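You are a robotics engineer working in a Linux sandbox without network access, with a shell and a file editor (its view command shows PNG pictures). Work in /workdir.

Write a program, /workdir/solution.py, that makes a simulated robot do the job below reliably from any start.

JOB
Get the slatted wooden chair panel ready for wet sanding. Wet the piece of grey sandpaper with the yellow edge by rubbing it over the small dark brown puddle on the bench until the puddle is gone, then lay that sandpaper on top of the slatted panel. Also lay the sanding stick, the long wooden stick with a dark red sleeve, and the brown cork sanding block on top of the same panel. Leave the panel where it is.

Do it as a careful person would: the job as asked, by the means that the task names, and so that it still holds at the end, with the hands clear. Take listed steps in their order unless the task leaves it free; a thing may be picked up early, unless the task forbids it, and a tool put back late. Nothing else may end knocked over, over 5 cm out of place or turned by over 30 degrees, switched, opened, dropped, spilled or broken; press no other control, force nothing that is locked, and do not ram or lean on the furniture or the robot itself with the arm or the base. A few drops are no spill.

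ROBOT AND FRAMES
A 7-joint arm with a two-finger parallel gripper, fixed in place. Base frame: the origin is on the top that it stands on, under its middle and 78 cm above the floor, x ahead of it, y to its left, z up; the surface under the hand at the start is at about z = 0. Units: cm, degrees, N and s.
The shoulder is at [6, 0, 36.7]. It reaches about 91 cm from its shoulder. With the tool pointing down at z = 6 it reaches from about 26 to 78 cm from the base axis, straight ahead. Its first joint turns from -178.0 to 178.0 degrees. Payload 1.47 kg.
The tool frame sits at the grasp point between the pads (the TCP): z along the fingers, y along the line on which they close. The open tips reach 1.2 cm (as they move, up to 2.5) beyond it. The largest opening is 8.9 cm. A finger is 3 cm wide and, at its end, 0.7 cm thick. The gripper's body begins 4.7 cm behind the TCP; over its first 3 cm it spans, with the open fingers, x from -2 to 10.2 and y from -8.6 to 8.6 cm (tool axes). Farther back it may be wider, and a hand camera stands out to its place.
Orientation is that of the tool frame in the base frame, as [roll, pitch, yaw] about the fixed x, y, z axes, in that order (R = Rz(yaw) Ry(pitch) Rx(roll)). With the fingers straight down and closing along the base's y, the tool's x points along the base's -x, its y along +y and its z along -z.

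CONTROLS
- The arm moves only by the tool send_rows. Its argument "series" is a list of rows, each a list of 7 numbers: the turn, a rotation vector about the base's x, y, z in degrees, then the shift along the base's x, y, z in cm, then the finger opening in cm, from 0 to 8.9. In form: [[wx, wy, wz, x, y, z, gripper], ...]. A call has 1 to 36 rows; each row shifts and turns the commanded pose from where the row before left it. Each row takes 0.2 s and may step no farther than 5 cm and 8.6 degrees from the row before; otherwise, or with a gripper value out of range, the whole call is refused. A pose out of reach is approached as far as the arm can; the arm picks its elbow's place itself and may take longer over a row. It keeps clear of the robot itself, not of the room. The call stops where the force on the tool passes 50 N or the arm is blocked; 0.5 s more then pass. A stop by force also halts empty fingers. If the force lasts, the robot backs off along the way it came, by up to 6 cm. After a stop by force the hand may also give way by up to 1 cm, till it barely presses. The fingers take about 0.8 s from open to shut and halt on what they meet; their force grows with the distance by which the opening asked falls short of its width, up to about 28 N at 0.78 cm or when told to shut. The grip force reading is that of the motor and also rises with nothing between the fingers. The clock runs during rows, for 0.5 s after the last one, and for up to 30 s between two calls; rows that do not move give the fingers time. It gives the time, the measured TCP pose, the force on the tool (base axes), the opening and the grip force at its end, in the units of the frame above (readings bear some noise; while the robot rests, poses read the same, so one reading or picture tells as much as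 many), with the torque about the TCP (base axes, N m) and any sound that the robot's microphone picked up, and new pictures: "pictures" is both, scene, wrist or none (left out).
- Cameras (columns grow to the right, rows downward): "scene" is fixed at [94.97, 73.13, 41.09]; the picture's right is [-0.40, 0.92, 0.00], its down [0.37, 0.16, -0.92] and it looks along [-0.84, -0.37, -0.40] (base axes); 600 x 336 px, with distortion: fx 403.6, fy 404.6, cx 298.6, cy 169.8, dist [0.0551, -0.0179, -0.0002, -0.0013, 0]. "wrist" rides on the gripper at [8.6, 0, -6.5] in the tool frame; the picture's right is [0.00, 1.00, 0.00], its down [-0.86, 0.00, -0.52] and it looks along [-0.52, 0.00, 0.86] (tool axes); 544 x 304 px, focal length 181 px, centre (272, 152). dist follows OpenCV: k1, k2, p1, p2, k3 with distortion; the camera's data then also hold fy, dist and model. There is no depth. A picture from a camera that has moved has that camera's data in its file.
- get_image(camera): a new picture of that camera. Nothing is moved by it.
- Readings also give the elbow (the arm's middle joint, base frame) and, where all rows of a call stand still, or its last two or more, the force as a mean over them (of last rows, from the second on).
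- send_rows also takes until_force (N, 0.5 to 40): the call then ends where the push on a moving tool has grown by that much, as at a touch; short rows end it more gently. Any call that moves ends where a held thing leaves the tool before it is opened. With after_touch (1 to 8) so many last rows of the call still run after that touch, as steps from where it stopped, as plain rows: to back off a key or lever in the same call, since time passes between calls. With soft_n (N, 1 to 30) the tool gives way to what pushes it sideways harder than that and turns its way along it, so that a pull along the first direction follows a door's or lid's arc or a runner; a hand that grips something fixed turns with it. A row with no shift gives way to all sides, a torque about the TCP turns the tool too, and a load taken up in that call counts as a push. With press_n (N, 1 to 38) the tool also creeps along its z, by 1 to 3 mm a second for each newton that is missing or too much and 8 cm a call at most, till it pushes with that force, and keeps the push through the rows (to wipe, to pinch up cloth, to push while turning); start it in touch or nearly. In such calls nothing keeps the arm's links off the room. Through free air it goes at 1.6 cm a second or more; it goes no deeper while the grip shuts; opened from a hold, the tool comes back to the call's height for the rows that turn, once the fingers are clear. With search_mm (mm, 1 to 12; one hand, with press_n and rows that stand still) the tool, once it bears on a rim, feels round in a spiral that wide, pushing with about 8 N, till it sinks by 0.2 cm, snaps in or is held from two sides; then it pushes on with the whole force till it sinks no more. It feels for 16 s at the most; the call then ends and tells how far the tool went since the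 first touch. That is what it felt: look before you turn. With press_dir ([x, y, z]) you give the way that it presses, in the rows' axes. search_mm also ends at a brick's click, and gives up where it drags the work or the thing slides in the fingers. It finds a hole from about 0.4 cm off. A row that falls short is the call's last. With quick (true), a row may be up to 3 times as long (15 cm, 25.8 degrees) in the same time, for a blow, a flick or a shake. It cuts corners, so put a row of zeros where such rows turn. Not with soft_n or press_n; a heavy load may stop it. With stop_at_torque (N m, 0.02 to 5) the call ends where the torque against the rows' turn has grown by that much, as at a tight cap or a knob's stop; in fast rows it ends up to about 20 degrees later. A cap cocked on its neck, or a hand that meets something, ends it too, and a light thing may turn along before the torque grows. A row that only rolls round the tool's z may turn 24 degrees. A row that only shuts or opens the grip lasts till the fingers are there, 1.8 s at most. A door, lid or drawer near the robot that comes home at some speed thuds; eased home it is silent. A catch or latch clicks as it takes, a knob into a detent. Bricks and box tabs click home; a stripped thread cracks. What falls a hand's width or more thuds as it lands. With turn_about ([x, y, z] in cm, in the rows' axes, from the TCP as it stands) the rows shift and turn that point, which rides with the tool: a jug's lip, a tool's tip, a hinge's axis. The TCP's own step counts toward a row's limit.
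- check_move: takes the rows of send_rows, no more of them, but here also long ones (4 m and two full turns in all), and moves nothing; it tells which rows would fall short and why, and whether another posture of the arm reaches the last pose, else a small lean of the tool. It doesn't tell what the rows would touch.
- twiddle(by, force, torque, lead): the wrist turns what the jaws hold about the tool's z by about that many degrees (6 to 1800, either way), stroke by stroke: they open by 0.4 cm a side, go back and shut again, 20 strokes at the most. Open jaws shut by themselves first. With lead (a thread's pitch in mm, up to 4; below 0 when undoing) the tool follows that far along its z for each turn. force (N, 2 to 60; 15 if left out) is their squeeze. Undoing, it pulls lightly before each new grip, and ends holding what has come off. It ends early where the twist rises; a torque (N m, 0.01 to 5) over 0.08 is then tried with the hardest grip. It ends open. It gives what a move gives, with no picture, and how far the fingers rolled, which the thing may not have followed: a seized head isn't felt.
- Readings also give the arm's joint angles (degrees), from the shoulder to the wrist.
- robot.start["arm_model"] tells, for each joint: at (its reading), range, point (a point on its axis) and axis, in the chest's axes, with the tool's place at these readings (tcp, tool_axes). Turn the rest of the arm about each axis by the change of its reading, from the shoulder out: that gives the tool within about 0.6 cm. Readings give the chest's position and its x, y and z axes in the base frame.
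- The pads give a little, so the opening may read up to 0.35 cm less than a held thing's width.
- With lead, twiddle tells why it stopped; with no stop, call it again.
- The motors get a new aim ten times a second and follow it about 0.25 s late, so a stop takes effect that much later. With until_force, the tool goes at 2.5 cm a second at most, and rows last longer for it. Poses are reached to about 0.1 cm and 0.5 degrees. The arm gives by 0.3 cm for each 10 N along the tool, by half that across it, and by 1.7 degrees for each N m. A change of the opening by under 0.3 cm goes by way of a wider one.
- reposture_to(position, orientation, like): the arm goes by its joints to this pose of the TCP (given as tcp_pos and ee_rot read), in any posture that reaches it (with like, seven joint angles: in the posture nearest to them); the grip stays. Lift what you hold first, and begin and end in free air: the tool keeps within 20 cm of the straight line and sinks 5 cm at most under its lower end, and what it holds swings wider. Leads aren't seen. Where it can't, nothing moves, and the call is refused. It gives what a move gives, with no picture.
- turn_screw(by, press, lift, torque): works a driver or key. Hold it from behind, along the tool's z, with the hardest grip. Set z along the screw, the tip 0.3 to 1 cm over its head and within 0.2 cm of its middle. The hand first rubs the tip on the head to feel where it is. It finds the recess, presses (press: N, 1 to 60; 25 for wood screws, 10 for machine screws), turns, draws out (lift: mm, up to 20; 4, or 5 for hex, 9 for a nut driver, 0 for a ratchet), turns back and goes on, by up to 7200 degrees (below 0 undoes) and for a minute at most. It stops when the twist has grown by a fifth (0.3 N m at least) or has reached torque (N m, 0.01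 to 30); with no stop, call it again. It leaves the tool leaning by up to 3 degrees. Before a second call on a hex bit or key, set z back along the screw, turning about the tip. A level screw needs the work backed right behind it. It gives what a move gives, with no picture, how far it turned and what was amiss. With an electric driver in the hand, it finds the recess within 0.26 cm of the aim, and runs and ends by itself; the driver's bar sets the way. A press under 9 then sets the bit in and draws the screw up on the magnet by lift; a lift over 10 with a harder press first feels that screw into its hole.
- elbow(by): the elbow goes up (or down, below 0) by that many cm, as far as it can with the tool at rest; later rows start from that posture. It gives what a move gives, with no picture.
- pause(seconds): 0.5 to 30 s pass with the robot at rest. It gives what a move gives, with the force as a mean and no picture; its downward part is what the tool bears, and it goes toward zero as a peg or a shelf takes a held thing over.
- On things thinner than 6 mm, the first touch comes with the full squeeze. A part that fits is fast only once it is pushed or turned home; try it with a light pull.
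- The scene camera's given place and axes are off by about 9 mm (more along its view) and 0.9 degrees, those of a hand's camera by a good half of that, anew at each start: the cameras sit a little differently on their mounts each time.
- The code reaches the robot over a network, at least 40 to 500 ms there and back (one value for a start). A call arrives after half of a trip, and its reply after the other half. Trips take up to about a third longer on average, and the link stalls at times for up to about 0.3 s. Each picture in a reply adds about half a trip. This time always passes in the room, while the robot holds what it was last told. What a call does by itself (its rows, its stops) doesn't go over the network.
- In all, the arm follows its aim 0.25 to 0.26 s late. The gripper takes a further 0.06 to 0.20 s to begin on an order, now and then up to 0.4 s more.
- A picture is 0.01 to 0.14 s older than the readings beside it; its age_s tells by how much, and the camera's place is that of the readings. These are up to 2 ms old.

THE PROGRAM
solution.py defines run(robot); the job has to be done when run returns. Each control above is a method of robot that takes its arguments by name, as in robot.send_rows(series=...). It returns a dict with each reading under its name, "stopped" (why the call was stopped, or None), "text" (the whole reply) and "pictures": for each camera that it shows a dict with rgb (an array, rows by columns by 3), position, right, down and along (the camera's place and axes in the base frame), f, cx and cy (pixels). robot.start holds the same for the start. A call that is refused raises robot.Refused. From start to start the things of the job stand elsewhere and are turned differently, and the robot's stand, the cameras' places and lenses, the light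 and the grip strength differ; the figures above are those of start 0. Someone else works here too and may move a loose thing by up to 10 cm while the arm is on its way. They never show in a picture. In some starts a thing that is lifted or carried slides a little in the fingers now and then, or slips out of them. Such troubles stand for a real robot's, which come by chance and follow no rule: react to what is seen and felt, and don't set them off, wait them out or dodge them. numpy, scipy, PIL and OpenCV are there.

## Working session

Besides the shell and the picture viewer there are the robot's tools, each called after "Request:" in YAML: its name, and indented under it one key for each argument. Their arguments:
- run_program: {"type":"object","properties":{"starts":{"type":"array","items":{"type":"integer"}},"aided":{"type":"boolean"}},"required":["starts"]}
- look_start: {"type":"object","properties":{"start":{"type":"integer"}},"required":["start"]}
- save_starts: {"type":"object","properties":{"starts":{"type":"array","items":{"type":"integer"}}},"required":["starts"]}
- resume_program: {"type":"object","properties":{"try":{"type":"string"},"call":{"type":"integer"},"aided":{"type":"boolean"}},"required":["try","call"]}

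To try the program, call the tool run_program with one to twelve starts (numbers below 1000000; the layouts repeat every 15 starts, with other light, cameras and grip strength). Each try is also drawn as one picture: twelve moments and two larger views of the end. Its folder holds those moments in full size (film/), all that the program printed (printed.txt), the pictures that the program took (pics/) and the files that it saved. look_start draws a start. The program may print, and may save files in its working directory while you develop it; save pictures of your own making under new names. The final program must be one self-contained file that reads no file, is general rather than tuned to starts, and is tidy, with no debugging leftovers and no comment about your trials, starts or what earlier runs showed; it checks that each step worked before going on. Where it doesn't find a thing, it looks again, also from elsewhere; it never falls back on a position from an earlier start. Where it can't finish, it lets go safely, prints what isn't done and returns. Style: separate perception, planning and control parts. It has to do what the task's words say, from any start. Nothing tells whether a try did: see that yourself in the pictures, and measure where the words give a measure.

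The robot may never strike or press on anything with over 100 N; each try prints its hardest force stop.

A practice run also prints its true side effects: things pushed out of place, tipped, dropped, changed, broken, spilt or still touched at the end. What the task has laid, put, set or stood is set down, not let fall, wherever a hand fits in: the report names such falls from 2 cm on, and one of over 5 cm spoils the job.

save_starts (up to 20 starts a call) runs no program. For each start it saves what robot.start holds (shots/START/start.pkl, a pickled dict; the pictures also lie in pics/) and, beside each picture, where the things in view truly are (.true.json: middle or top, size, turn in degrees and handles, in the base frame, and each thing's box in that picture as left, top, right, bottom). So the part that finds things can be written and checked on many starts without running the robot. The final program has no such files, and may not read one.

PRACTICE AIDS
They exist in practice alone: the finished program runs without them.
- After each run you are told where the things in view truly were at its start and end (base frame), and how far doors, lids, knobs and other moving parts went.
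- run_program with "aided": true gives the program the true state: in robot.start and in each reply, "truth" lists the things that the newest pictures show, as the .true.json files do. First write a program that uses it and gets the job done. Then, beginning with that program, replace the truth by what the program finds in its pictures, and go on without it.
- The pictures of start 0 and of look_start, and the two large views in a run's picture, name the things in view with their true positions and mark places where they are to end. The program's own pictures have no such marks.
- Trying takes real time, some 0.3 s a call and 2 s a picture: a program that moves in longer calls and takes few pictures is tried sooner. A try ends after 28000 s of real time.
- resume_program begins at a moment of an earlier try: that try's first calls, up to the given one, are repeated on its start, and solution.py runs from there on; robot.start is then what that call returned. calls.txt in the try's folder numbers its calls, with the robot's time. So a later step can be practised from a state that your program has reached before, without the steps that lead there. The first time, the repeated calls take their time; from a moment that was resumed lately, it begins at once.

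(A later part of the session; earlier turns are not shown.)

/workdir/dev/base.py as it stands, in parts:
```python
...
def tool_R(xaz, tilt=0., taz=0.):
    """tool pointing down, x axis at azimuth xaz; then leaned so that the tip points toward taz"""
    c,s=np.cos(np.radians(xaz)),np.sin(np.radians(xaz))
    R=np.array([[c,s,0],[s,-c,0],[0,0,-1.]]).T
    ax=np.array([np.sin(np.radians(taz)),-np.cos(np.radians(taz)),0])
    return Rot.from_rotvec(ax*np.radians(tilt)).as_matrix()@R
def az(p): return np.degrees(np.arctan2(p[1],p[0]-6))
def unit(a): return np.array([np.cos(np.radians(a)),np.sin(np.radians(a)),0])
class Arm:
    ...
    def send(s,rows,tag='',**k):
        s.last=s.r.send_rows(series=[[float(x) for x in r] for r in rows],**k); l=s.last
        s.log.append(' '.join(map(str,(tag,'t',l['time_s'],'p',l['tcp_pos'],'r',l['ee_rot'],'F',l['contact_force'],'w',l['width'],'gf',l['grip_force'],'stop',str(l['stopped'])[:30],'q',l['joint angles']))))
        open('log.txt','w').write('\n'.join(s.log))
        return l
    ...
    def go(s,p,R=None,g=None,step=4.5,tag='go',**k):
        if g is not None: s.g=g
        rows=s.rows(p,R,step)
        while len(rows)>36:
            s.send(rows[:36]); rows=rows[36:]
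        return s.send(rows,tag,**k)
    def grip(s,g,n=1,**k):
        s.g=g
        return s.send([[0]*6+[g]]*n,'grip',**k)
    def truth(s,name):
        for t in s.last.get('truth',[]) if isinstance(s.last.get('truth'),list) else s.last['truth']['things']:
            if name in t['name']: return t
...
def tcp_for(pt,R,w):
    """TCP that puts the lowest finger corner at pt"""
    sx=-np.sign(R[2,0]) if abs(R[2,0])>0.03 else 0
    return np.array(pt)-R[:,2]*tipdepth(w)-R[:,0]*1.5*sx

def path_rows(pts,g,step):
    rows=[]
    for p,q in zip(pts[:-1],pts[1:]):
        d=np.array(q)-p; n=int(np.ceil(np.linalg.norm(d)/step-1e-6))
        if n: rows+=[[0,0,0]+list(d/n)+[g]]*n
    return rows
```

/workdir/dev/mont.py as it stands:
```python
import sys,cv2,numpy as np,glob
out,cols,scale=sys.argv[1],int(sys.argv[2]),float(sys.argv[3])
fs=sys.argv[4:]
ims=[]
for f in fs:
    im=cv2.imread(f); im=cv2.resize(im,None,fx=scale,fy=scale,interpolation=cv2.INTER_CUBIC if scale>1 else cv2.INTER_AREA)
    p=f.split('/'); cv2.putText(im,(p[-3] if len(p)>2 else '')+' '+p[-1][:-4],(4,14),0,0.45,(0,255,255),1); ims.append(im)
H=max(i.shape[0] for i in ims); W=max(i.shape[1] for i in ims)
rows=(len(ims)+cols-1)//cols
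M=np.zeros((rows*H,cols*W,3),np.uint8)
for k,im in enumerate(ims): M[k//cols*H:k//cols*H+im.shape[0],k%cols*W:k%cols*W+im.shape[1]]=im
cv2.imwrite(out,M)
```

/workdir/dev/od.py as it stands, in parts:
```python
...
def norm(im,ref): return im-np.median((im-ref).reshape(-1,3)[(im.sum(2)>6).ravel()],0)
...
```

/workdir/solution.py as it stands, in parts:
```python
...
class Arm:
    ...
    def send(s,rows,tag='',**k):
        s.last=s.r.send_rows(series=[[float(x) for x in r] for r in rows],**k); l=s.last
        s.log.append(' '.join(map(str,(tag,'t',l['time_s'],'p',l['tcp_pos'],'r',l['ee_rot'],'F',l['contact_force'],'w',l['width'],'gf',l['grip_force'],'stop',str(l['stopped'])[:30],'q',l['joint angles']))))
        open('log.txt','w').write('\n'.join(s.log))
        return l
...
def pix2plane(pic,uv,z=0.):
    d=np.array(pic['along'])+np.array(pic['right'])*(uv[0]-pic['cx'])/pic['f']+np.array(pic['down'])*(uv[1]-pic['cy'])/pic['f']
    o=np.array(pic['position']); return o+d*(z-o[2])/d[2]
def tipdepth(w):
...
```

```bash
cd /workdir; cat > dev/e8.py <<'EOF'
def run(robot):
    a=Arm(robot)
    sp=np.array([49,63.6,0]); pud=np.array([51.8,52.0,0])
    z=az(sp); u=unit(z); v=unit(z+90)
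    R=tool_R(z,15,z); W=2.4
    a.go(tcp_for(sp-u*1.5+[0,0,2],R,W),R,g=W,pictures='both')
    a.go(tcp_for(sp-u*1.5+[0,0,-1],R,W),R,step=0.3,until_force=3)
    a.send([[0]*6+[W]]*2+[[0]*6+[g] for g in [1.6,0.8,0,0,0]],press_n=6,press_dir=[0,0,-1]); a.g=0
    print(a.last['width'])
    a.go(a.p+[0,0,4],pictures='wrist')
    print(a.truth('grey sandpaper'))
    z=az(pud); R=tool_R(z,5,z); view=pud-u*9+[0,0,14]
    def look():
        a.go(a.p+[0,0,4]); a.go(view,R,pictures='both')
    def down(p):
        a.go(tcp_for(p+[0,0,1.5],R,0),R)
        a.go(tcp_for(p+[0,0,-1],R,0),R,step=0.3,until_force=2)
    for k in range(3):
        ts=np.linspace(0,6*np.pi,25)
        sp_=[np.array([np.cos(t),np.sin(t),0])*(4.0-3.5*t/ts[-1]) for t in ts]
        down(pud+sp_[0])
        rows=path_rows(sp_,0,0.9)
        for i in range(0,len(rows),36): a.send(rows[i:i+36],press_n=3,press_dir=[0,0,-1])
        look()
    print(a.truth('grey sandpaper'))
    down(pud)
    a.go(a.p+[0,0,0.2])
    a.grip(3,2); a.go(a.p+[0,0,3],pictures='wrist')
    print(a.truth('grey sandpaper'))
    robot.pause(seconds=10)
    a.g=4.5
    a.go(a.p+[0,0,-3.5],step=0.3,until_force=2)
    a.send([[0]*6+[g] for g in [4.5,4.5,3.5,2.5,1.5,0.5,0,0]],press_n=6,pictures='wrist'); a.g=0
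    look()
EOF
cat dev/base.py dev/e8.py > solution.py
```

```text
(no output)
```

Request:
resume_program:
  try: "003_start0"
  call: 2
  aided: true

```text
start 0: the program ran to its end; ended at 86 s after 32 calls; force stops 0; side effects: none; picture: runs/009_start0/film.png
truly, at the start (base frame, cm): grey sandpaper middle [49.0, 63.6, 0.2], its own corners [[51.4, 70.0, 0.4], [44.2, 67.3, 0.2], [46.9, 57.9, 1.1], [54.2, 59.6, 0.0]], 100% lying open; slatted chair panel middle [10.0, 45.8, 1.4], turned 92.0 degrees; sanding stick middle [35.3, 51.8, 1.4], turned -82.0 degrees; sanding block middle [39.9, 16.6, 1.5], turned -8.0 degrees
truly, at the end (base frame, cm): grey sandpaper middle [49.1, 63.4, 0.3], its own corners [[51.3, 69.9, 0.4], [44.2, 67.0, 0.2], [47.0, 57.7, 1.1], [54.3, 59.5, 0.0]], 100% lying open; slatted chair panel middle [10.0, 45.8, 1.4], turned 92.0 degrees; sanding stick middle [35.3, 51.8, 1.4], turned -82.0 degrees; sanding block middle [39.9, 16.6, 1.5], turned -8.0 degrees; crumpled sandpaper scrap middle [66.6, 40.9, 0.4], its own corners [[67.4, 42.3, 0.1], [65.0, 41.5, 0.0], [65.7, 39.3, 0.0], [68.0, 40.5, 0.1]], 100% lying open
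0.0
{'name': 'grey sandpaper', 'centre': [49.1, 63.4, 0.3], 'corners': [[47.0, 57.7, 1.1], [54.3, 59.5, 0.0], [51.3, 69.9, 0.4], [44.2, 67.0, 0.2]], 'top_z': 1.1, 'own_corners': [[51.3, 69.9, 0.4], [44.2, 67.0, 0.2], [47.0, 57.7, 1.1], [54.3, 59.5, 0.0]], 'lies_open': 1.0}
{'name': 'grey sandpaper', 'centre': [49.1, 63.4, 0.3], 'corners': [[47.0, 57.7, 1.1], [54.3, 59.5, 0.0], [51.3, 69.9, 0.4], [44.2, 67.0, 0.2]], 'top_z': 1.1, 'own_corners': [[51.3, 69.9, 0.4], [44.2, 67.0, 0.2], [47.0, 57.7, 1.1], [54.3, 59.5, 0.0]], 'lies_open': 1.0}
{'name': 'grey sandpaper', 'centre': [49.1, 63.4, 0.3], 'corners': [[47.0, 57.7, 1.1], [54.3, 59.5, 0.0], [51.3, 69.9, 0.4], [44.2, 67.0, 0.2]], 'top_z': 1.1, 'own_corners': [[51.3, 69.9, 0.4], [44.2, 67.0, 0.2], [47.0, 57.7, 1.1], [54.3, 59.5, 0.0]], 'lies_open': 1.0}
```

```bash
cd /workdir; d=$(ls -d runs/* | tail -1); python3 dev/od.py $d/pics/*_scene.png; python3 dev/mont.py tmp/b.png 4 0.7 $d/pics/*_wrist.png
```

```text
runs/009_start0/pics/003_scene.png area 19.7 left 96.3% max [0.79 1.41 2.99]
runs/009_start0/pics/015_scene.png area 21.0 left 89.4% max [0.68 1.2  2.45]
runs/009_start0/pics/022_scene.png area 21.0 left 89.8% max [0.68 1.19 2.46]
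runs/009_start0/pics/029_scene.png area 21.5 left 89.6% max [0.67 1.18 2.42]
runs/009_start0/pics/042_scene.png area 22.2 left 88.5% max [0.67 1.15 2.33]
```

View /workdir/tmp/a.png

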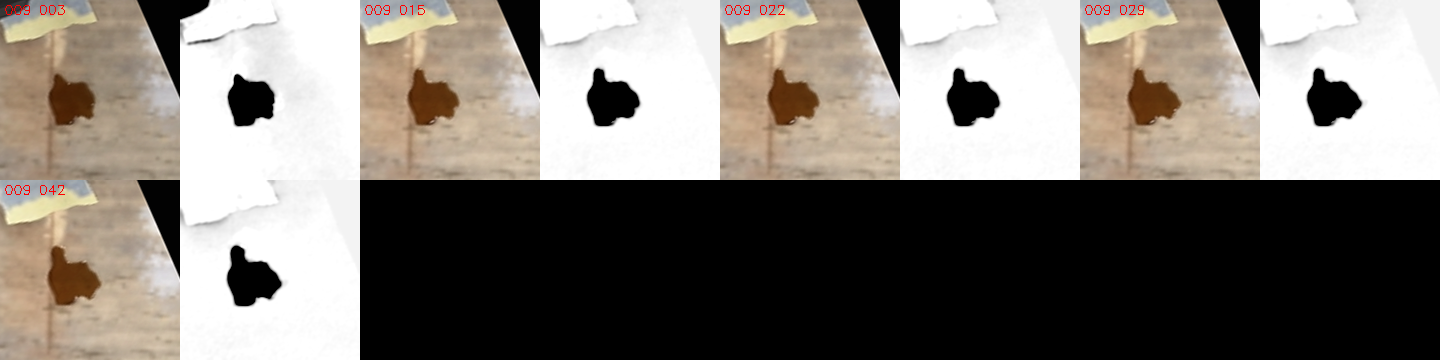

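View /workdir/tmp/b.png

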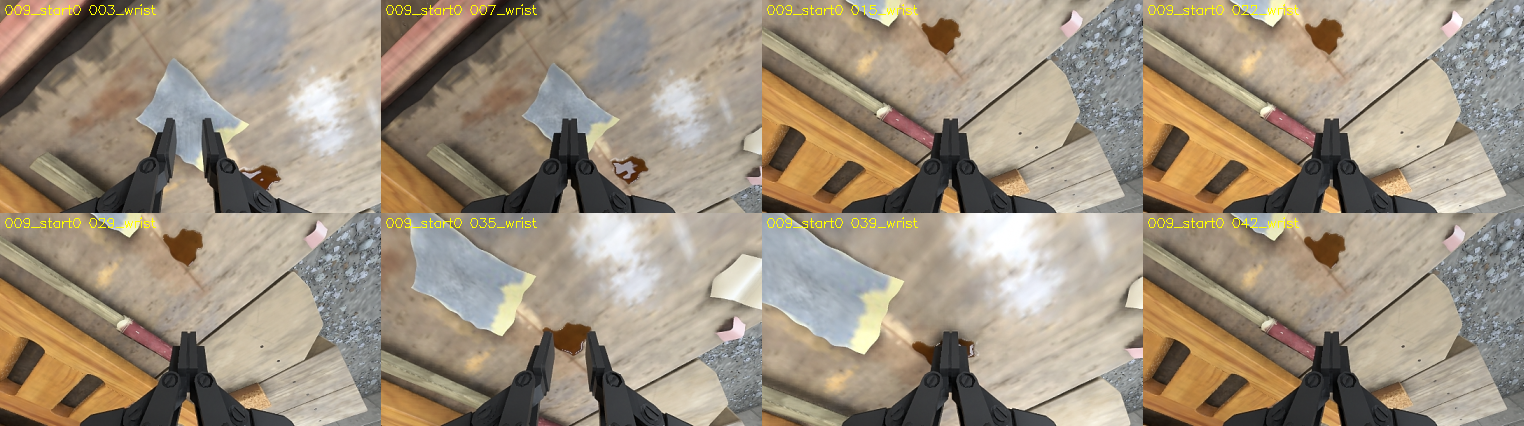

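```bash
cd /workdir; cat > dev/e9.py <<'EOF'
def run(robot):
    a=Arm(robot); a.g=0
    pud=np.array([51.8,52.0,0])
    z=az(pud); R=tool_R(z,3,z); u=unit(z); v=unit(z+90); view=pud-u*9+[0,0,14]
    def look():
        a.go(a.p+[0,0,4]); a.go(view,R,pictures='both')
    def down(p):
        a.go(tcp_for(p+[0,0,1.5],R,0),R)
        a.go(tcp_for(p+[0,0,-1],R,0),R,step=0.3,until_force=2)
    def spiral(r0,r1,turns,step,F,g=0):
        ts=np.linspace(0,2*turns*np.pi,8*turns+1)
        sp_=[np.array([np.cos(t),np.sin(t),0])*(r0+(r1-r0)*t/ts[-1]) for t in ts]
        down(pud+sp_[0])
        rows=path_rows(sp_,g,step)
        for i in range(0,len(rows),36): a.send(rows[i:i+36],press_n=F,press_dir=[0,0,-1])
    spiral(4.5,0.5,3,0.7,3); look()
    spiral(4.5,0.5,2,0.9,3); look()
    down(pud)
    a.grip(1.2,2); robot.pause(seconds=5)
    a.send(path_rows([np.zeros(3),v*2,-v*2,np.zeros(3)],1.2,0.3),pictures='wrist')
    robot.pause(seconds=5)
    a.go(a.p+[0,0,1.5],pictures='wrist')
    print(a.truth('grey sandpaper'))
    a.grip(0,2)
    look()
    # long outward strokes
    for k in range(2):
        for ang in ([0,180] if k else [90,270]):
            d=unit(ang)
            down(pud-d*4)
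            a.send(path_rows([-d*4,d*8],0,1.5),press_n=4,press_dir=[0,0,-1]); a.go(a.p+[0,0,2])
        look()
EOF
cat dev/base.py dev/e9.py > solution.py
```

```text
(no output)
```

Request:
resume_program:
  try: "003_start0"
  call: 7
  aided: true

```text
start 0: the program ran to its end; ended at 106 s after 43 calls; force stops 0; side effects: sandpaper is still touched; picture: runs/010_start0/film.png
truly, at the start (base frame, cm): grey sandpaper middle [49.0, 63.6, 0.2], its own corners [[51.4, 70.0, 0.4], [44.2, 67.3, 0.2], [46.9, 57.9, 1.1], [54.2, 59.6, 0.0]], 100% lying open; slatted chair panel middle [10.0, 45.8, 1.4], turned 92.0 degrees; sanding stick middle [35.3, 51.8, 1.4], turned -82.0 degrees; sanding block middle [39.9, 16.6, 1.5], turned -8.0 degrees
truly, at the end (base frame, cm): grey sandpaper middle [46.6, 45.5, 10.9], its own corners [[49.0, 51.7, 11.5], [42.5, 47.5, 11.1], [43.1, 41.1, 11.0], [50.5, 41.6, 9.7]], 84% lying open; slatted chair panel middle [10.0, 45.8, 1.4], turned 92.0 degrees; sanding stick middle [35.3, 51.8, 1.4], turned -82.0 degrees; sanding block middle [39.9, 16.6, 1.5], turned -8.0 degrees; crumpled sandpaper scrap middle [66.6, 40.9, 0.4], its own corners [[67.4, 42.3, 0.1], [65.0, 41.5, 0.0], [65.7, 39.3, 0.0], [68.0, 40.5, 0.1]], 100% lying open
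{'name': 'grey sandpaper', 'centre': [53.1, 53.1, 0.6], 'corners': [[49.5, 48.8, 1.3], [56.9, 49.0, 0.0], [55.7, 59.3, 0.7], [49.2, 55.3, 0.0]], 'top_z': 2.2, 'own_corners': [[55.7, 59.3, 0.7], [49.2, 55.3, 0.0], [49.5, 48.8, 1.3], [56.9, 49.0, 0.0]], 'lies_open': 0.86}
```

```bash
cd /workdir; d=$(ls -d runs/* | tail -1); python3 dev/od.py $d/pics/*_scene.png; python3 dev/mont.py tmp/b.png 4 0.7 $d/pics/*_wrist.png
```

```text
runs/010_start0/pics/011_scene.png area 19.2 left 101.2% max [0.79 1.42 3.07]
runs/010_start0/pics/020_scene.png area 32.0 left 50.0% max [0.49 0.72 1.16]
runs/010_start0/pics/027_scene.png area 28.8 left 44.7% max [0.49 0.71 1.15]
runs/010_start0/pics/041_scene.png area 12.6 left 11.0% max [0.34 0.49 0.76]
runs/010_start0/pics/053_scene.png area 38.6 left 4.7% max [0.74 0.71 0.92]
runs/010_start0/pics/065_scene.png area 30.6 left 25.3% max [0.32 0.47 0.7 ]
```

View /workdir/tmp/a.png

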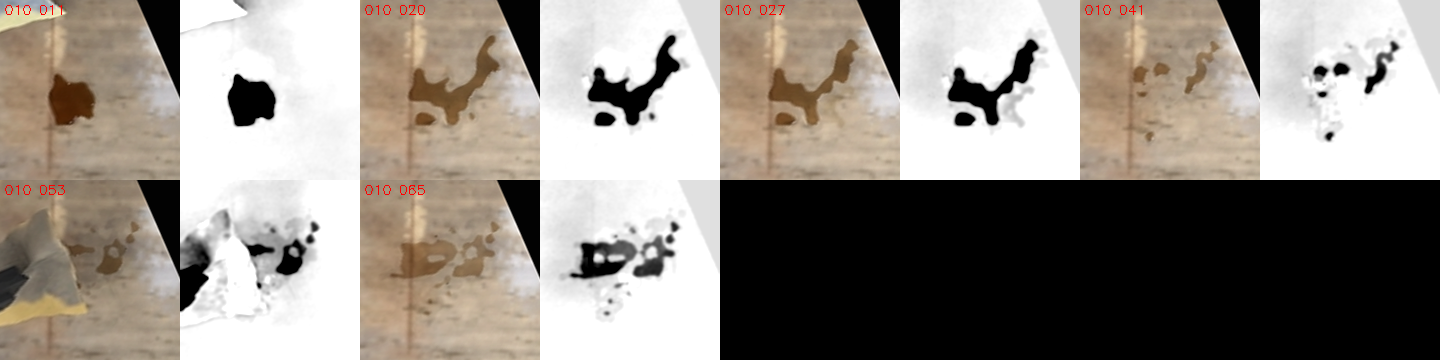

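```bash
cd /workdir; cat > dev/e10.py <<'EOF'
def run(robot):
    a=Arm(robot); a.g=0
    pud=np.array([51.8,52.0,0])
    z=az([49,63.6]); R=tool_R(z,15,z); u=unit(z); v=unit(z+90); view=pud-u*9+[0,0,14]
    def look():
        a.go(a.p+[0,0,4]); a.go(view,R,pictures='both'); print('look',a.truth('grey sandpaper')['centre'],a.last['width'],a.last['grip_force'])
    def down(p):
        a.go(tcp_for(p+[0,0,1.5],R,0),R)
        a.go(tcp_for(p+[0,0,-1],R,0),R,step=0.3,until_force=1.5)
    down(pud)
    a.go(a.p+[0,0,0.1])
    for g in [0.6,0.4,0.3,0.2,0.12]:
        a.grip(1.2,1); a.grip(g,2)
        a.go(a.p+[0,0,1.5],pictures='wrist')
        t=a.truth('grey sandpaper'); print(g,a.last['width'],a.last['grip_force'],t['centre'])
        if t['centre'][2]>1.1: break
        a.go(a.p+[0,0,-1.5],step=0.5)
    G=a.g
    look()
    for k in range(3):
        e1,e2=(u,v) if k%2==0 else (v,u)
        pts=[np.zeros(3)]
        for i,o in enumerate(np.linspace(-2,2,3)):
            s=1 if i%2 else -1
            pts+=[e1*o+e2*2.5*s,e1*o-e2*2.5*s]
        pts.append(np.zeros(3))
        down(pud); a.go(a.p+[0,0,0.05])
        rows=path_rows(pts,G,0.5)
        for i in range(0,len(rows),36):
            a.send(rows[i:i+36]); print(a.p,a.last['contact_force'])
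        look()
EOF
cat dev/base.py dev/e10.py > solution.py
```

```text
(no output)
```

Request:
resume_program:
  try: "003_start0"
  call: 7
  aided: true

```text
start 0: the program ran to its end; ended at 104 s after 33 calls; force stops 0; side effects: sandpaper is still touched; picture: runs/011_start0/film.png
truly, at the start (base frame, cm): grey sandpaper middle [49.0, 63.6, 0.2], its own corners [[51.4, 70.0, 0.4], [44.2, 67.3, 0.2], [46.9, 57.9, 1.1], [54.2, 59.6, 0.0]], 100% lying open; slatted chair panel middle [10.0, 45.8, 1.4], turned 92.0 degrees; sanding stick middle [35.3, 51.8, 1.4], turned -82.0 degrees; sanding block middle [39.9, 16.6, 1.5], turned -8.0 degrees
truly, at the end (base frame, cm): grey sandpaper middle [46.9, 44.8, 11.6], its own corners [[49.2, 50.9, 12.8], [43.4, 46.6, 10.0], [43.8, 39.9, 11.8], [50.9, 41.7, 9.6]], 78% lying open; slatted chair panel middle [10.0, 45.8, 1.4], turned 92.0 degrees; sanding stick middle [35.3, 51.8, 1.4], turned -82.0 degrees; sanding block middle [39.9, 16.6, 1.5], turned -8.0 degrees; crumpled sandpaper scrap middle [66.6, 40.9, 0.4], its own corners [[67.4, 42.3, 0.1], [65.0, 41.5, 0.0], [65.7, 39.3, 0.0], [68.0, 40.5, 0.1]], 100% lying open; crumpled paper scrap middle [69.4, 45.5, 0.6], its own corners [[69.1, 48.9, 0.3], [65.9, 46.7, 0.4], [69.8, 42.0, 0.0], [73.3, 44.9, 0.1]], 100% lying open
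0.6 0.56 0.0 [52.7, 53.0, 0.9]
0.4 0.29 4.4 [52.7, 53.2, 1.8]
look [47.2, 45.3, 11.6] 0.29 4.4
[55.47 53.07  2.88] [1.3, -0.2, 2.1]
[52.49 52.61  2.89] [-0.8, 1.2, 1.1]
look [47.1, 45.1, 11.0] 0.29 4.4
[49.9  52.03  2.88] [0.1, 0.1, 1.5]
[52.59 52.51  2.96] [-0.4, 0.1, 0.5]
look [47.4, 45.1, 11.2] 0.29 4.3
[54.92 53.17  2.98] [0.3, -0.4, 0.2]
[52.25 52.54  3.  ] [-0.1, -0.3, 1.8]
look [47.0, 44.8, 11.7] 0.29 4.1
```

```bash
cd /workdir; d=$(ls -d runs/* | tail -1); python3 dev/od.py $d/pics/*_scene.png; python3 dev/mont.py tmp/b.png 4 0.7 $d/pics/*_wrist.png
```

```text
runs/011_start0/pics/011_scene.png area 19.0 left 100.3% max [0.79 1.43 3.08]
runs/011_start0/pics/026_scene.png area 26.0 left 32.6% max [0.41 0.6  0.96]
runs/011_start0/pics/036_scene.png area 14.9 left 16.1% max [0.42 0.62 0.99]
runs/011_start0/pics/046_scene.png area 19.2 left 18.1% max [0.41 0.58 0.88]
runs/011_start0/pics/055_scene.png area 24.8 left 21.3% max [0.37 0.51 0.77]
```

View /workdir/tmp/a.png

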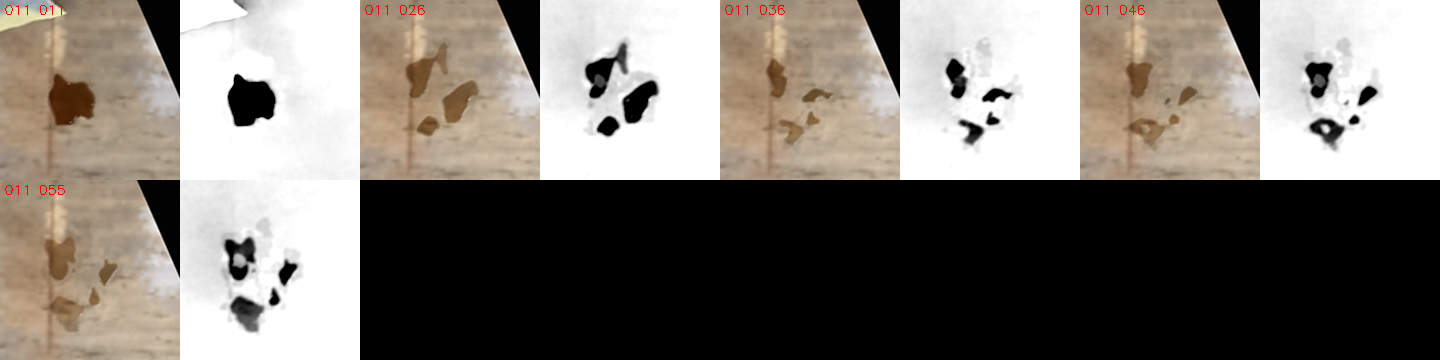

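```bash
cd /workdir; cat > dev/e11.py <<'EOF'
def run(robot):
    a=Arm(robot); a.g=0
    pud=np.array([51.8,52.0,0])
    z=az([49,63.6]); R=tool_R(z,15,z); u=unit(z); v=unit(z+90); view=pud-u*9+[0,0,14]
    def down(p):
        a.go(tcp_for(p+[0,0,1.5],R,0),R)
        a.go(tcp_for(p+[0,0,-1],R,0),R,step=0.3,until_force=1.5)
    def slide(pts,step):
        rows=path_rows([np.zeros(3)]+pts,a.g,step)
        for i in range(0,len(rows),36): a.send(rows[i:i+36])
        print(a.p,a.last['contact_force'])
    down(pud)
    a.grip(1.0,2); a.go(a.p+[0,0,0.3]); p0=a.p
    robot.pause(seconds=5)
    slide([v*3,-v*3,v*0],0.3); robot.pause(seconds=5)
    slide([v*13],0.6)
    a.grip(1.0,1,pictures='both'); print(a.truth('grey sandpaper')['centre'])
    slide([-v*17],0.4); robot.pause(seconds=3)
    slide([v*17],0.3)
    a.grip(1.0,1,pictures='both'); print(a.truth('grey sandpaper')['centre'])
    a.grip(0,2); robot.pause(seconds=3)
    a.go(a.p+[0,0,3],pictures='both'); robot.pause(seconds=10)
    a.go(a.p+[-5,0,6],pictures='both'); print(a.truth('grey sandpaper')['centre'])
EOF
cat dev/base.py dev/e11.py > solution.py
```

```text
(no output)
```

Request:
resume_program:
  try: "003_start0"
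  call: 7
  aided: true

```text
start 0: the program ran to its end; ended at 105 s after 21 calls; force stops 0; side effects: sandpaper is still touched; picture: runs/012_start0/film.png
truly, at the start (base frame, cm): grey sandpaper middle [49.0, 63.6, 0.2], its own corners [[51.4, 70.0, 0.4], [44.2, 67.3, 0.2], [46.9, 57.9, 1.1], [54.2, 59.6, 0.0]], 100% lying open; slatted chair panel middle [10.0, 45.8, 1.4], turned 92.0 degrees; sanding stick middle [35.3, 51.8, 1.4], turned -82.0 degrees; sanding block middle [39.9, 16.6, 1.5], turned -8.0 degrees
truly, at the end (base frame, cm): grey sandpaper middle [37.1, 61.0, 9.1], its own corners [[39.6, 67.0, 9.9], [34.1, 62.5, 7.0], [33.8, 56.2, 9.4], [40.5, 58.0, 6.5]], 68% lying open; slatted chair panel middle [10.0, 45.8, 1.4], turned 92.0 degrees; sanding stick middle [35.3, 51.8, 1.4], turned -82.0 degrees; sanding block middle [39.9, 16.6, 1.5], turned -8.0 degrees; crumpled sandpaper scrap middle [66.6, 40.9, 0.4], its own corners [[67.4, 42.3, 0.1], [65.0, 41.5, 0.0], [65.7, 39.3, 0.0], [68.0, 40.5, 0.1]], 100% lying open
[52.3  52.6   3.16] [0.0, -0.3, 0.0]
[41.48 59.89  3.28] [-0.1, 0.5, 0.6]
[42.2, 60.4, 0.8]
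[55.72 50.64  3.38] [0.4, 1.3, -0.8]
[41.47 60.23  3.37] [0.2, 0.8, -0.6]
[42.3, 60.8, 0.9]
[37.1, 60.9, 9.1]
```

```bash
cd /workdir; d=$(ls -d runs/* | tail -1); python3 dev/od.py $d/pics/*_scene.png; python3 dev/mont.py tmp/b.png 3 0.8 $d/pics/*_wrist.png
```

```text
runs/012_start0/pics/011_scene.png area 19.2 left 101.2% max [0.79 1.43 3.08]
runs/012_start0/pics/026_scene.png area 14.7 left 14.3% max [0.35 0.51 0.78]
runs/012_start0/pics/036_scene.png area 16.7 left 12.9% max [0.28 0.39 0.59]
runs/012_start0/pics/040_scene.png area 16.0 left 12.6% max [0.27 0.4  0.59]
runs/012_start0/pics/043_scene.png area 15.4 left 12.0% max [0.25 0.36 0.56]
```

View /workdir/tmp/a.png

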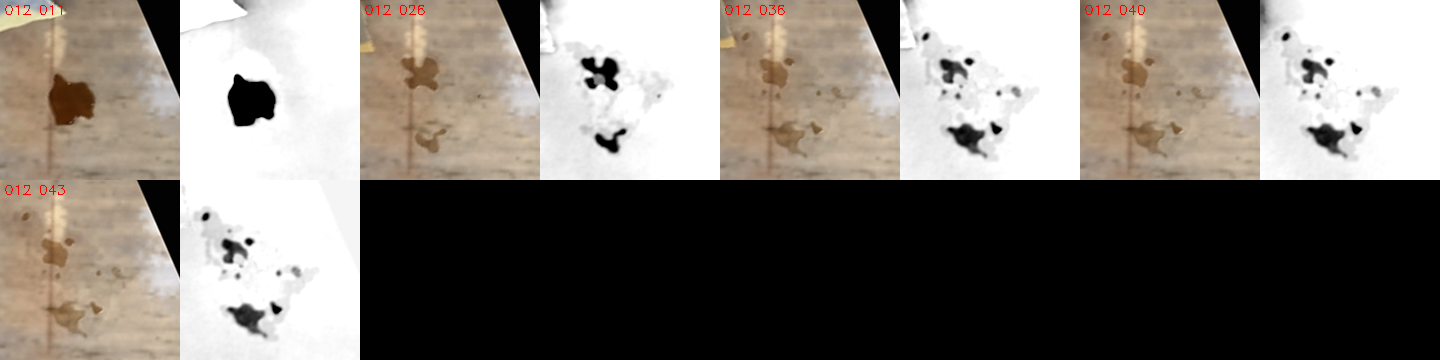

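```bash
cd /workdir; python3 dev/ortho.py tmp/a.png 3 47 57 13 0.05 runs/012_start0/pics/0{11,36,43}_scene.png runs/012_start0/pics/0{36,40,43}_wrist.png
```

```text
(no output)
```

View /workdir/tmp/a.png

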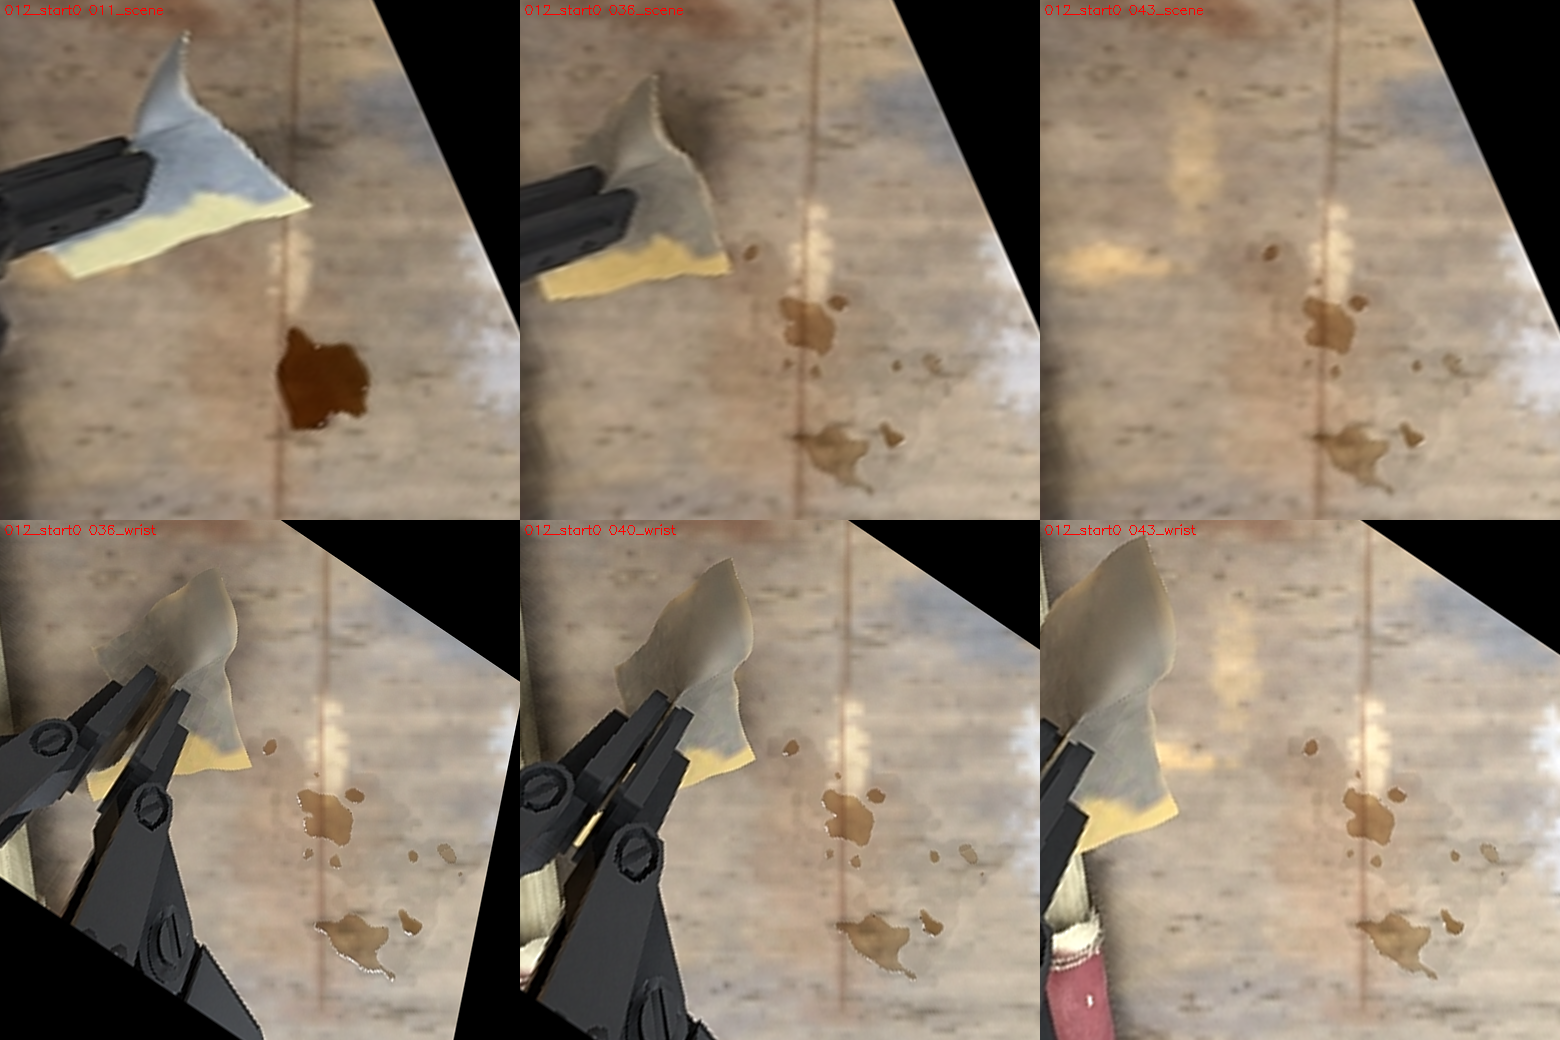

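```bash
cd /workdir; tail -1 runs/012_start0/calls.txt; cat > dev/e12.py <<'EOF'
def run(robot):
    a=Arm(robot); a.g=0
    pud=np.array([51.8,52.0,0])
    z=az([49,63.6]); R=tool_R(z,15,z); u=unit(z); v=unit(z+90); view=pud-u*9+[0,0,14]
    def down(p):
        a.go(tcp_for(p+[0,0,2],R,0),R)
        a.go(tcp_for(p+[0,0,-1],R,0),R,step=0.3,until_force=1.5)
    def slide(pts,step,**k):
        rows=path_rows([np.zeros(3)]+pts,a.g,step)
        for i in range(0,len(rows),36): a.send(rows[i:i+36],**k)
        print(a.p,a.last['contact_force'])
    def look():
        a.grip(0,1); a.go(a.p+[0,0,4]); a.go(view,R,pictures='both')
    b1=np.array([49.8,53.8,0]); b2=np.array([50.8,47.9,0])
    down(b1+v*1.5); a.grip(1.0,1); a.go(a.p+[0,0,0.3]); robot.pause(seconds=6); slide([-v*3],0.15); robot.pause(seconds=6); look()
    down(b2); a.grip(1.0,1); slide([v*2.5,-v*2.5,v*2.5,-v*2.5,v*0],0.8,press_n=2,press_dir=[0,0,-1]); a.go(a.p+[0,0,0.3]); robot.pause(seconds=4); look()
    down(b1); a.grip(1.0,1); a.go(a.p+[0,0,0.3]); slide([v*3,-v*3]*4+[v*0],1.5); look()
EOF
cat dev/base.py dev/e12.py > solution.py
```

```text
28 104.6 s send_rows
```

Request:
resume_program:
  try: "012_start0"
  call: 28

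```text
start 0: the program ran to its end; ended at 191 s after 27 calls; force stops 0; side effects: sandpaper is still touched; picture: runs/013_start0/film.png
truly, at the start (base frame, cm): grey sandpaper middle [49.0, 63.6, 0.2], its own corners [[51.4, 70.0, 0.4], [44.2, 67.3, 0.2], [46.9, 57.9, 1.1], [54.2, 59.6, 0.0]], 100% lying open; slatted chair panel middle [10.0, 45.8, 1.4], turned 92.0 degrees; sanding stick middle [35.3, 51.8, 1.4], turned -82.0 degrees; sanding block middle [39.9, 16.6, 1.5], turned -8.0 degrees
truly, at the end (base frame, cm): grey sandpaper middle [47.4, 45.7, 11.3], its own corners [[49.4, 52.0, 11.8], [44.0, 47.0, 9.7], [44.2, 41.0, 11.5], [51.2, 42.6, 9.2]], 73% lying open; slatted chair panel middle [10.0, 45.8, 1.4], turned 92.0 degrees; sanding stick middle [35.3, 51.8, 1.4], turned -82.0 degrees; sanding block middle [39.9, 16.6, 1.5], turned -8.0 degrees; crumpled sandpaper scrap middle [66.6, 40.9, 0.4], its own corners [[67.4, 42.3, 0.1], [65.0, 41.5, 0.0], [65.7, 39.3, 0.0], [68.0, 40.5, 0.1]], 100% lying open; crumpled paper scrap middle [69.4, 45.5, 0.6], its own corners [[69.1, 48.9, 0.3], [65.9, 46.7, 0.4], [69.8, 42.0, 0.0], [73.3, 44.9, 0.1]], 100% lying open
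[51.45 53.94  3.1 ] [-0.3, 0.1, 0.2]
[51.57 48.56  2.9 ] [0.2, 0.0, 1.6]
[50.54 54.58  3.18] [-0.4, 0.1, -0.5]
```

```bash
cd /workdir; d=$(ls -d runs/* | tail -1); python3 dev/od.py $d/pics/*_scene.png; python3 dev/ortho.py tmp/a.png 4 51 52 9 0.05 $d/pics/*_scene.png
```

```text
runs/013_start0/pics/044_scene.png area 15.5 left 11.6% max [0.25 0.36 0.55]
runs/013_start0/pics/058_scene.png area 20.2 left 12.1% max [0.26 0.36 0.54]
runs/013_start0/pics/069_scene.png area 22.9 left 14.9% max [0.31 0.45 0.68]
runs/013_start0/pics/078_scene.png area 25.5 left 16.0% max [0.25 0.38 0.6 ]
```

View /workdir/tmp/a.png

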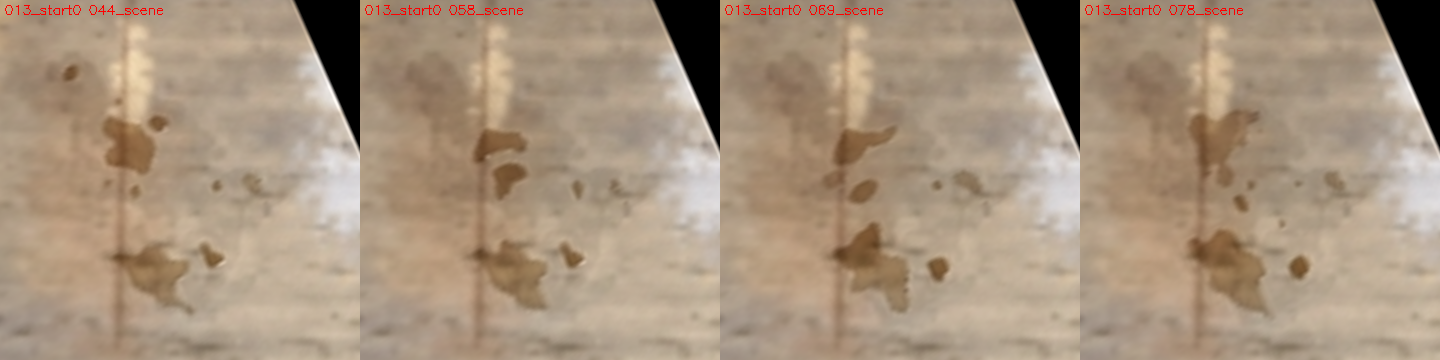

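```bash
cd /workdir; mkdir -p src; cat > src/a_head.py <<'EOF'
"""Wet the sandpaper in the puddle, then lay it, the sanding stick and the cork block on the slatted panel.

Parts: geometry, perception (wrist pictures -> things), planning (things -> poses), control (poses -> rows),
and the job itself.  Lengths are in cm, angles in degrees, forces in N, all in the base frame.
"""
from dataclasses import dataclass, field, replace

import cv2
import numpy as np
from scipy import ndimage, optimize
from scipy.spatial.transform import Rotation

EOF
cat > src/b_geom.py <<'EOF'
# ---------------------------------------------------------------------------------------------------- geometry

SHOULDER = np.array([6.0, 0.0, 36.7])
UP = np.array([0.0, 0.0, 1.0])
WIDE_OPEN = 8.9
CAMERA_IN_TOOL = np.array([8.6, 0.0, -6.5])
CAMERA_PITCH = 31.0


def wrap(angle, period=360.0):
    return (angle + period / 2) % period - period / 2


def heading(angle):
    return np.array([np.cos(np.radians(angle)), np.sin(np.radians(angle)), 0.0])


def angle_of(vector):
    return float(np.degrees(np.arctan2(vector[1], vector[0])))


def bearing(point):
    """Direction of a point as seen from the arm's first joint."""
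    return angle_of(np.asarray(point)[:2] - SHOULDER[:2])


def radius(point):
    return float(np.linalg.norm(np.asarray(point)[:2] - SHOULDER[:2]))


def at_height(point, z):
    return np.array([point[0], point[1], z], float)


def polar(direction, distance, z=0.0):
    return at_height(SHOULDER + heading(direction) * distance, z)


def gap(a, b):
    """Horizontal distance."""
    return float(np.linalg.norm(np.asarray(a)[:2] - np.asarray(b)[:2]))


def lean_rotation(lean):
    return Rotation.from_rotvec([lean[1], -lean[0], 0.0], degrees=True).as_matrix()


@dataclass(frozen=True)
class Pose:
    """The tool points down with its x (the camera's side) toward yaw; then its tips swing out by the vector lean."""
    pos: np.ndarray
    yaw: float
    lean: np.ndarray = field(default_factory=lambda: np.zeros(3))

    @property
    def axes(self):
        x = heading(self.yaw)
        return lean_rotation(self.lean) @ np.column_stack([x, np.cross(-UP, x), -UP])

    @property
    def twist(self):
        """Yaw counted from the arm's own direction, which is about the last joint's angle."""
        return wrap(self.yaw - bearing(self.pos))

    def moved(self, shift):
        return replace(self, pos=self.pos + shift)

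    def level(self, z):
        return replace(self, pos=at_height(self.pos, z))

    @staticmethod
    def from_reading(reply):
        axes = Rotation.from_euler("xyz", reply["ee_rot"], degrees=True).as_matrix()
        lean = heading(angle_of(axes[:, 2])) * np.degrees(np.arccos(np.clip(-axes[2, 2], -1, 1)))
        return Pose(np.array(reply["tcp_pos"], float), angle_of(lean_rotation(lean).T @ axes[:, 0]), lean)


def tip_depth(opening):
    """How far the fingertips reach beyond the TCP; they swing on links of 5.5 cm."""
    return np.sqrt(5.5 ** 2 - (opening / 2 - 0.9) ** 2) - 3.0


def tip_offset(pose, opening):
    """From the TCP to the middle of the fingertips' lowest edge."""
    x, _, z = pose.axes.T
    return z * tip_depth(opening) - x * 1.5 * np.clip(x[2] / 0.05, -1, 1)


def tips_at(point, yaw, lean, opening):
    pose = Pose(np.asarray(point, float), yaw, lean)
    return pose.moved(-tip_offset(pose, opening))


EOF
cat > dev/e13.py <<'EOF'
import pickle
class Arm:
    def __init__(s,robot):
        s.robot=robot; s.reply=robot.start; s.aim=Pose.from_reading(s.reply); s.opening=8.9; s.shots=[]
    def go(s,goal,pictures=None):
        a=s.aim
        def mid(t):
            pos=polar(bearing(a.pos)+t*wrap(bearing(goal.pos)-bearing(a.pos)),radius(a.pos)*(1-t)+radius(goal.pos)*t,a.pos[2]*(1-t)+goal.pos[2]*t)
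            return Pose(pos,bearing(pos)+a.twist*(1-t)+goal.twist*t,a.lean*(1-t)+goal.lean*t)
        for n in range(1,200):
            ps=[mid(k/n) for k in range(n+1)]
            rows=[list(Rotation.from_matrix(q.axes@p.axes.T).as_rotvec(degrees=True))+list(q.pos-p.pos)+[s.opening] for p,q in zip(ps,ps[1:])]
            r=np.array(rows)
            if np.linalg.norm(r[:,:3],axis=1).max()<8.3 and np.linalg.norm(r[:,3:6],axis=1).max()<4.8: break
        rows+=[[0]*6+[s.opening]]
        s.reply=s.robot.send_rows(series=[[float(x) for x in r] for r in rows],**({'pictures':pictures} if pictures else {}))
        s.aim=goal
        err=np.linalg.norm(np.array(s.reply['tcp_pos'])-goal.pos)
        if err>0.3 or s.reply['stopped']: print('off',err,s.reply['stopped'],s.reply['joint angles'])
        if err>0.6: s.aim=Pose.from_reading(s.reply)
def run(robot):
    a=Arm(robot)
    T={t['name']:t for t in robot.start['truth']}
    sc=robot.start['pictures']['scene']
    c=sc['position']-sc['along']*sc['position'][2]/sc['along'][2]
    az=bearing(c); print('centre',c.round(),round(az),robot.start['joint angles'])
    az=55
    p=Pose(polar(az-35,42,38),az-35,heading(az-35)*31)
    a.reply=robot.reposture_to(position=list(p.pos),orientation=list(Rotation.from_matrix(p.axes).as_euler('xyz',degrees=True)),like=[az-35,-30,0,130,0,20,0])
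    print(a.reply['time_s'],a.reply['joint angles'],a.reply['stopped']); a.aim=Pose.from_reading(a.reply)
    shots=[]
    def shot(tag,pose):
        a.go(pose,'wrist'); shots.append((tag,a.reply['pictures']['wrist'],a.reply['tcp_pos'],a.reply['ee_rot'],a.reply['truth']))
    for d in (-35,0,35): shot('survey',Pose(polar(az+d,42,38),az+d,heading(az+d)*31))
    sp=np.array(T['grey sandpaper']['centre']); b=bearing(sp)
    shot('paper',Pose(polar(b-4,radius(sp)-14,16),b-4,heading(b-4)*31))
    for name,h in (('sanding stick',18),('sanding block',13)):
        t=T[name]; c=np.array(t['centre']); yaw=bearing(c)+wrap(t['yaw']-bearing(c),180)
        shot(name,Pose(c+UP*h,yaw))
        if name=='sanding block': print(robot.check_move(series=[[0,0,0,0,0,-h,8.9]])['text'])
    pickle.dump((shots,T,robot.start['pictures']),open('shots.pkl','wb'))
EOF
cat src/a_head.py src/b_geom.py dev/e13.py > solution.py
```

```text
(no output)
```

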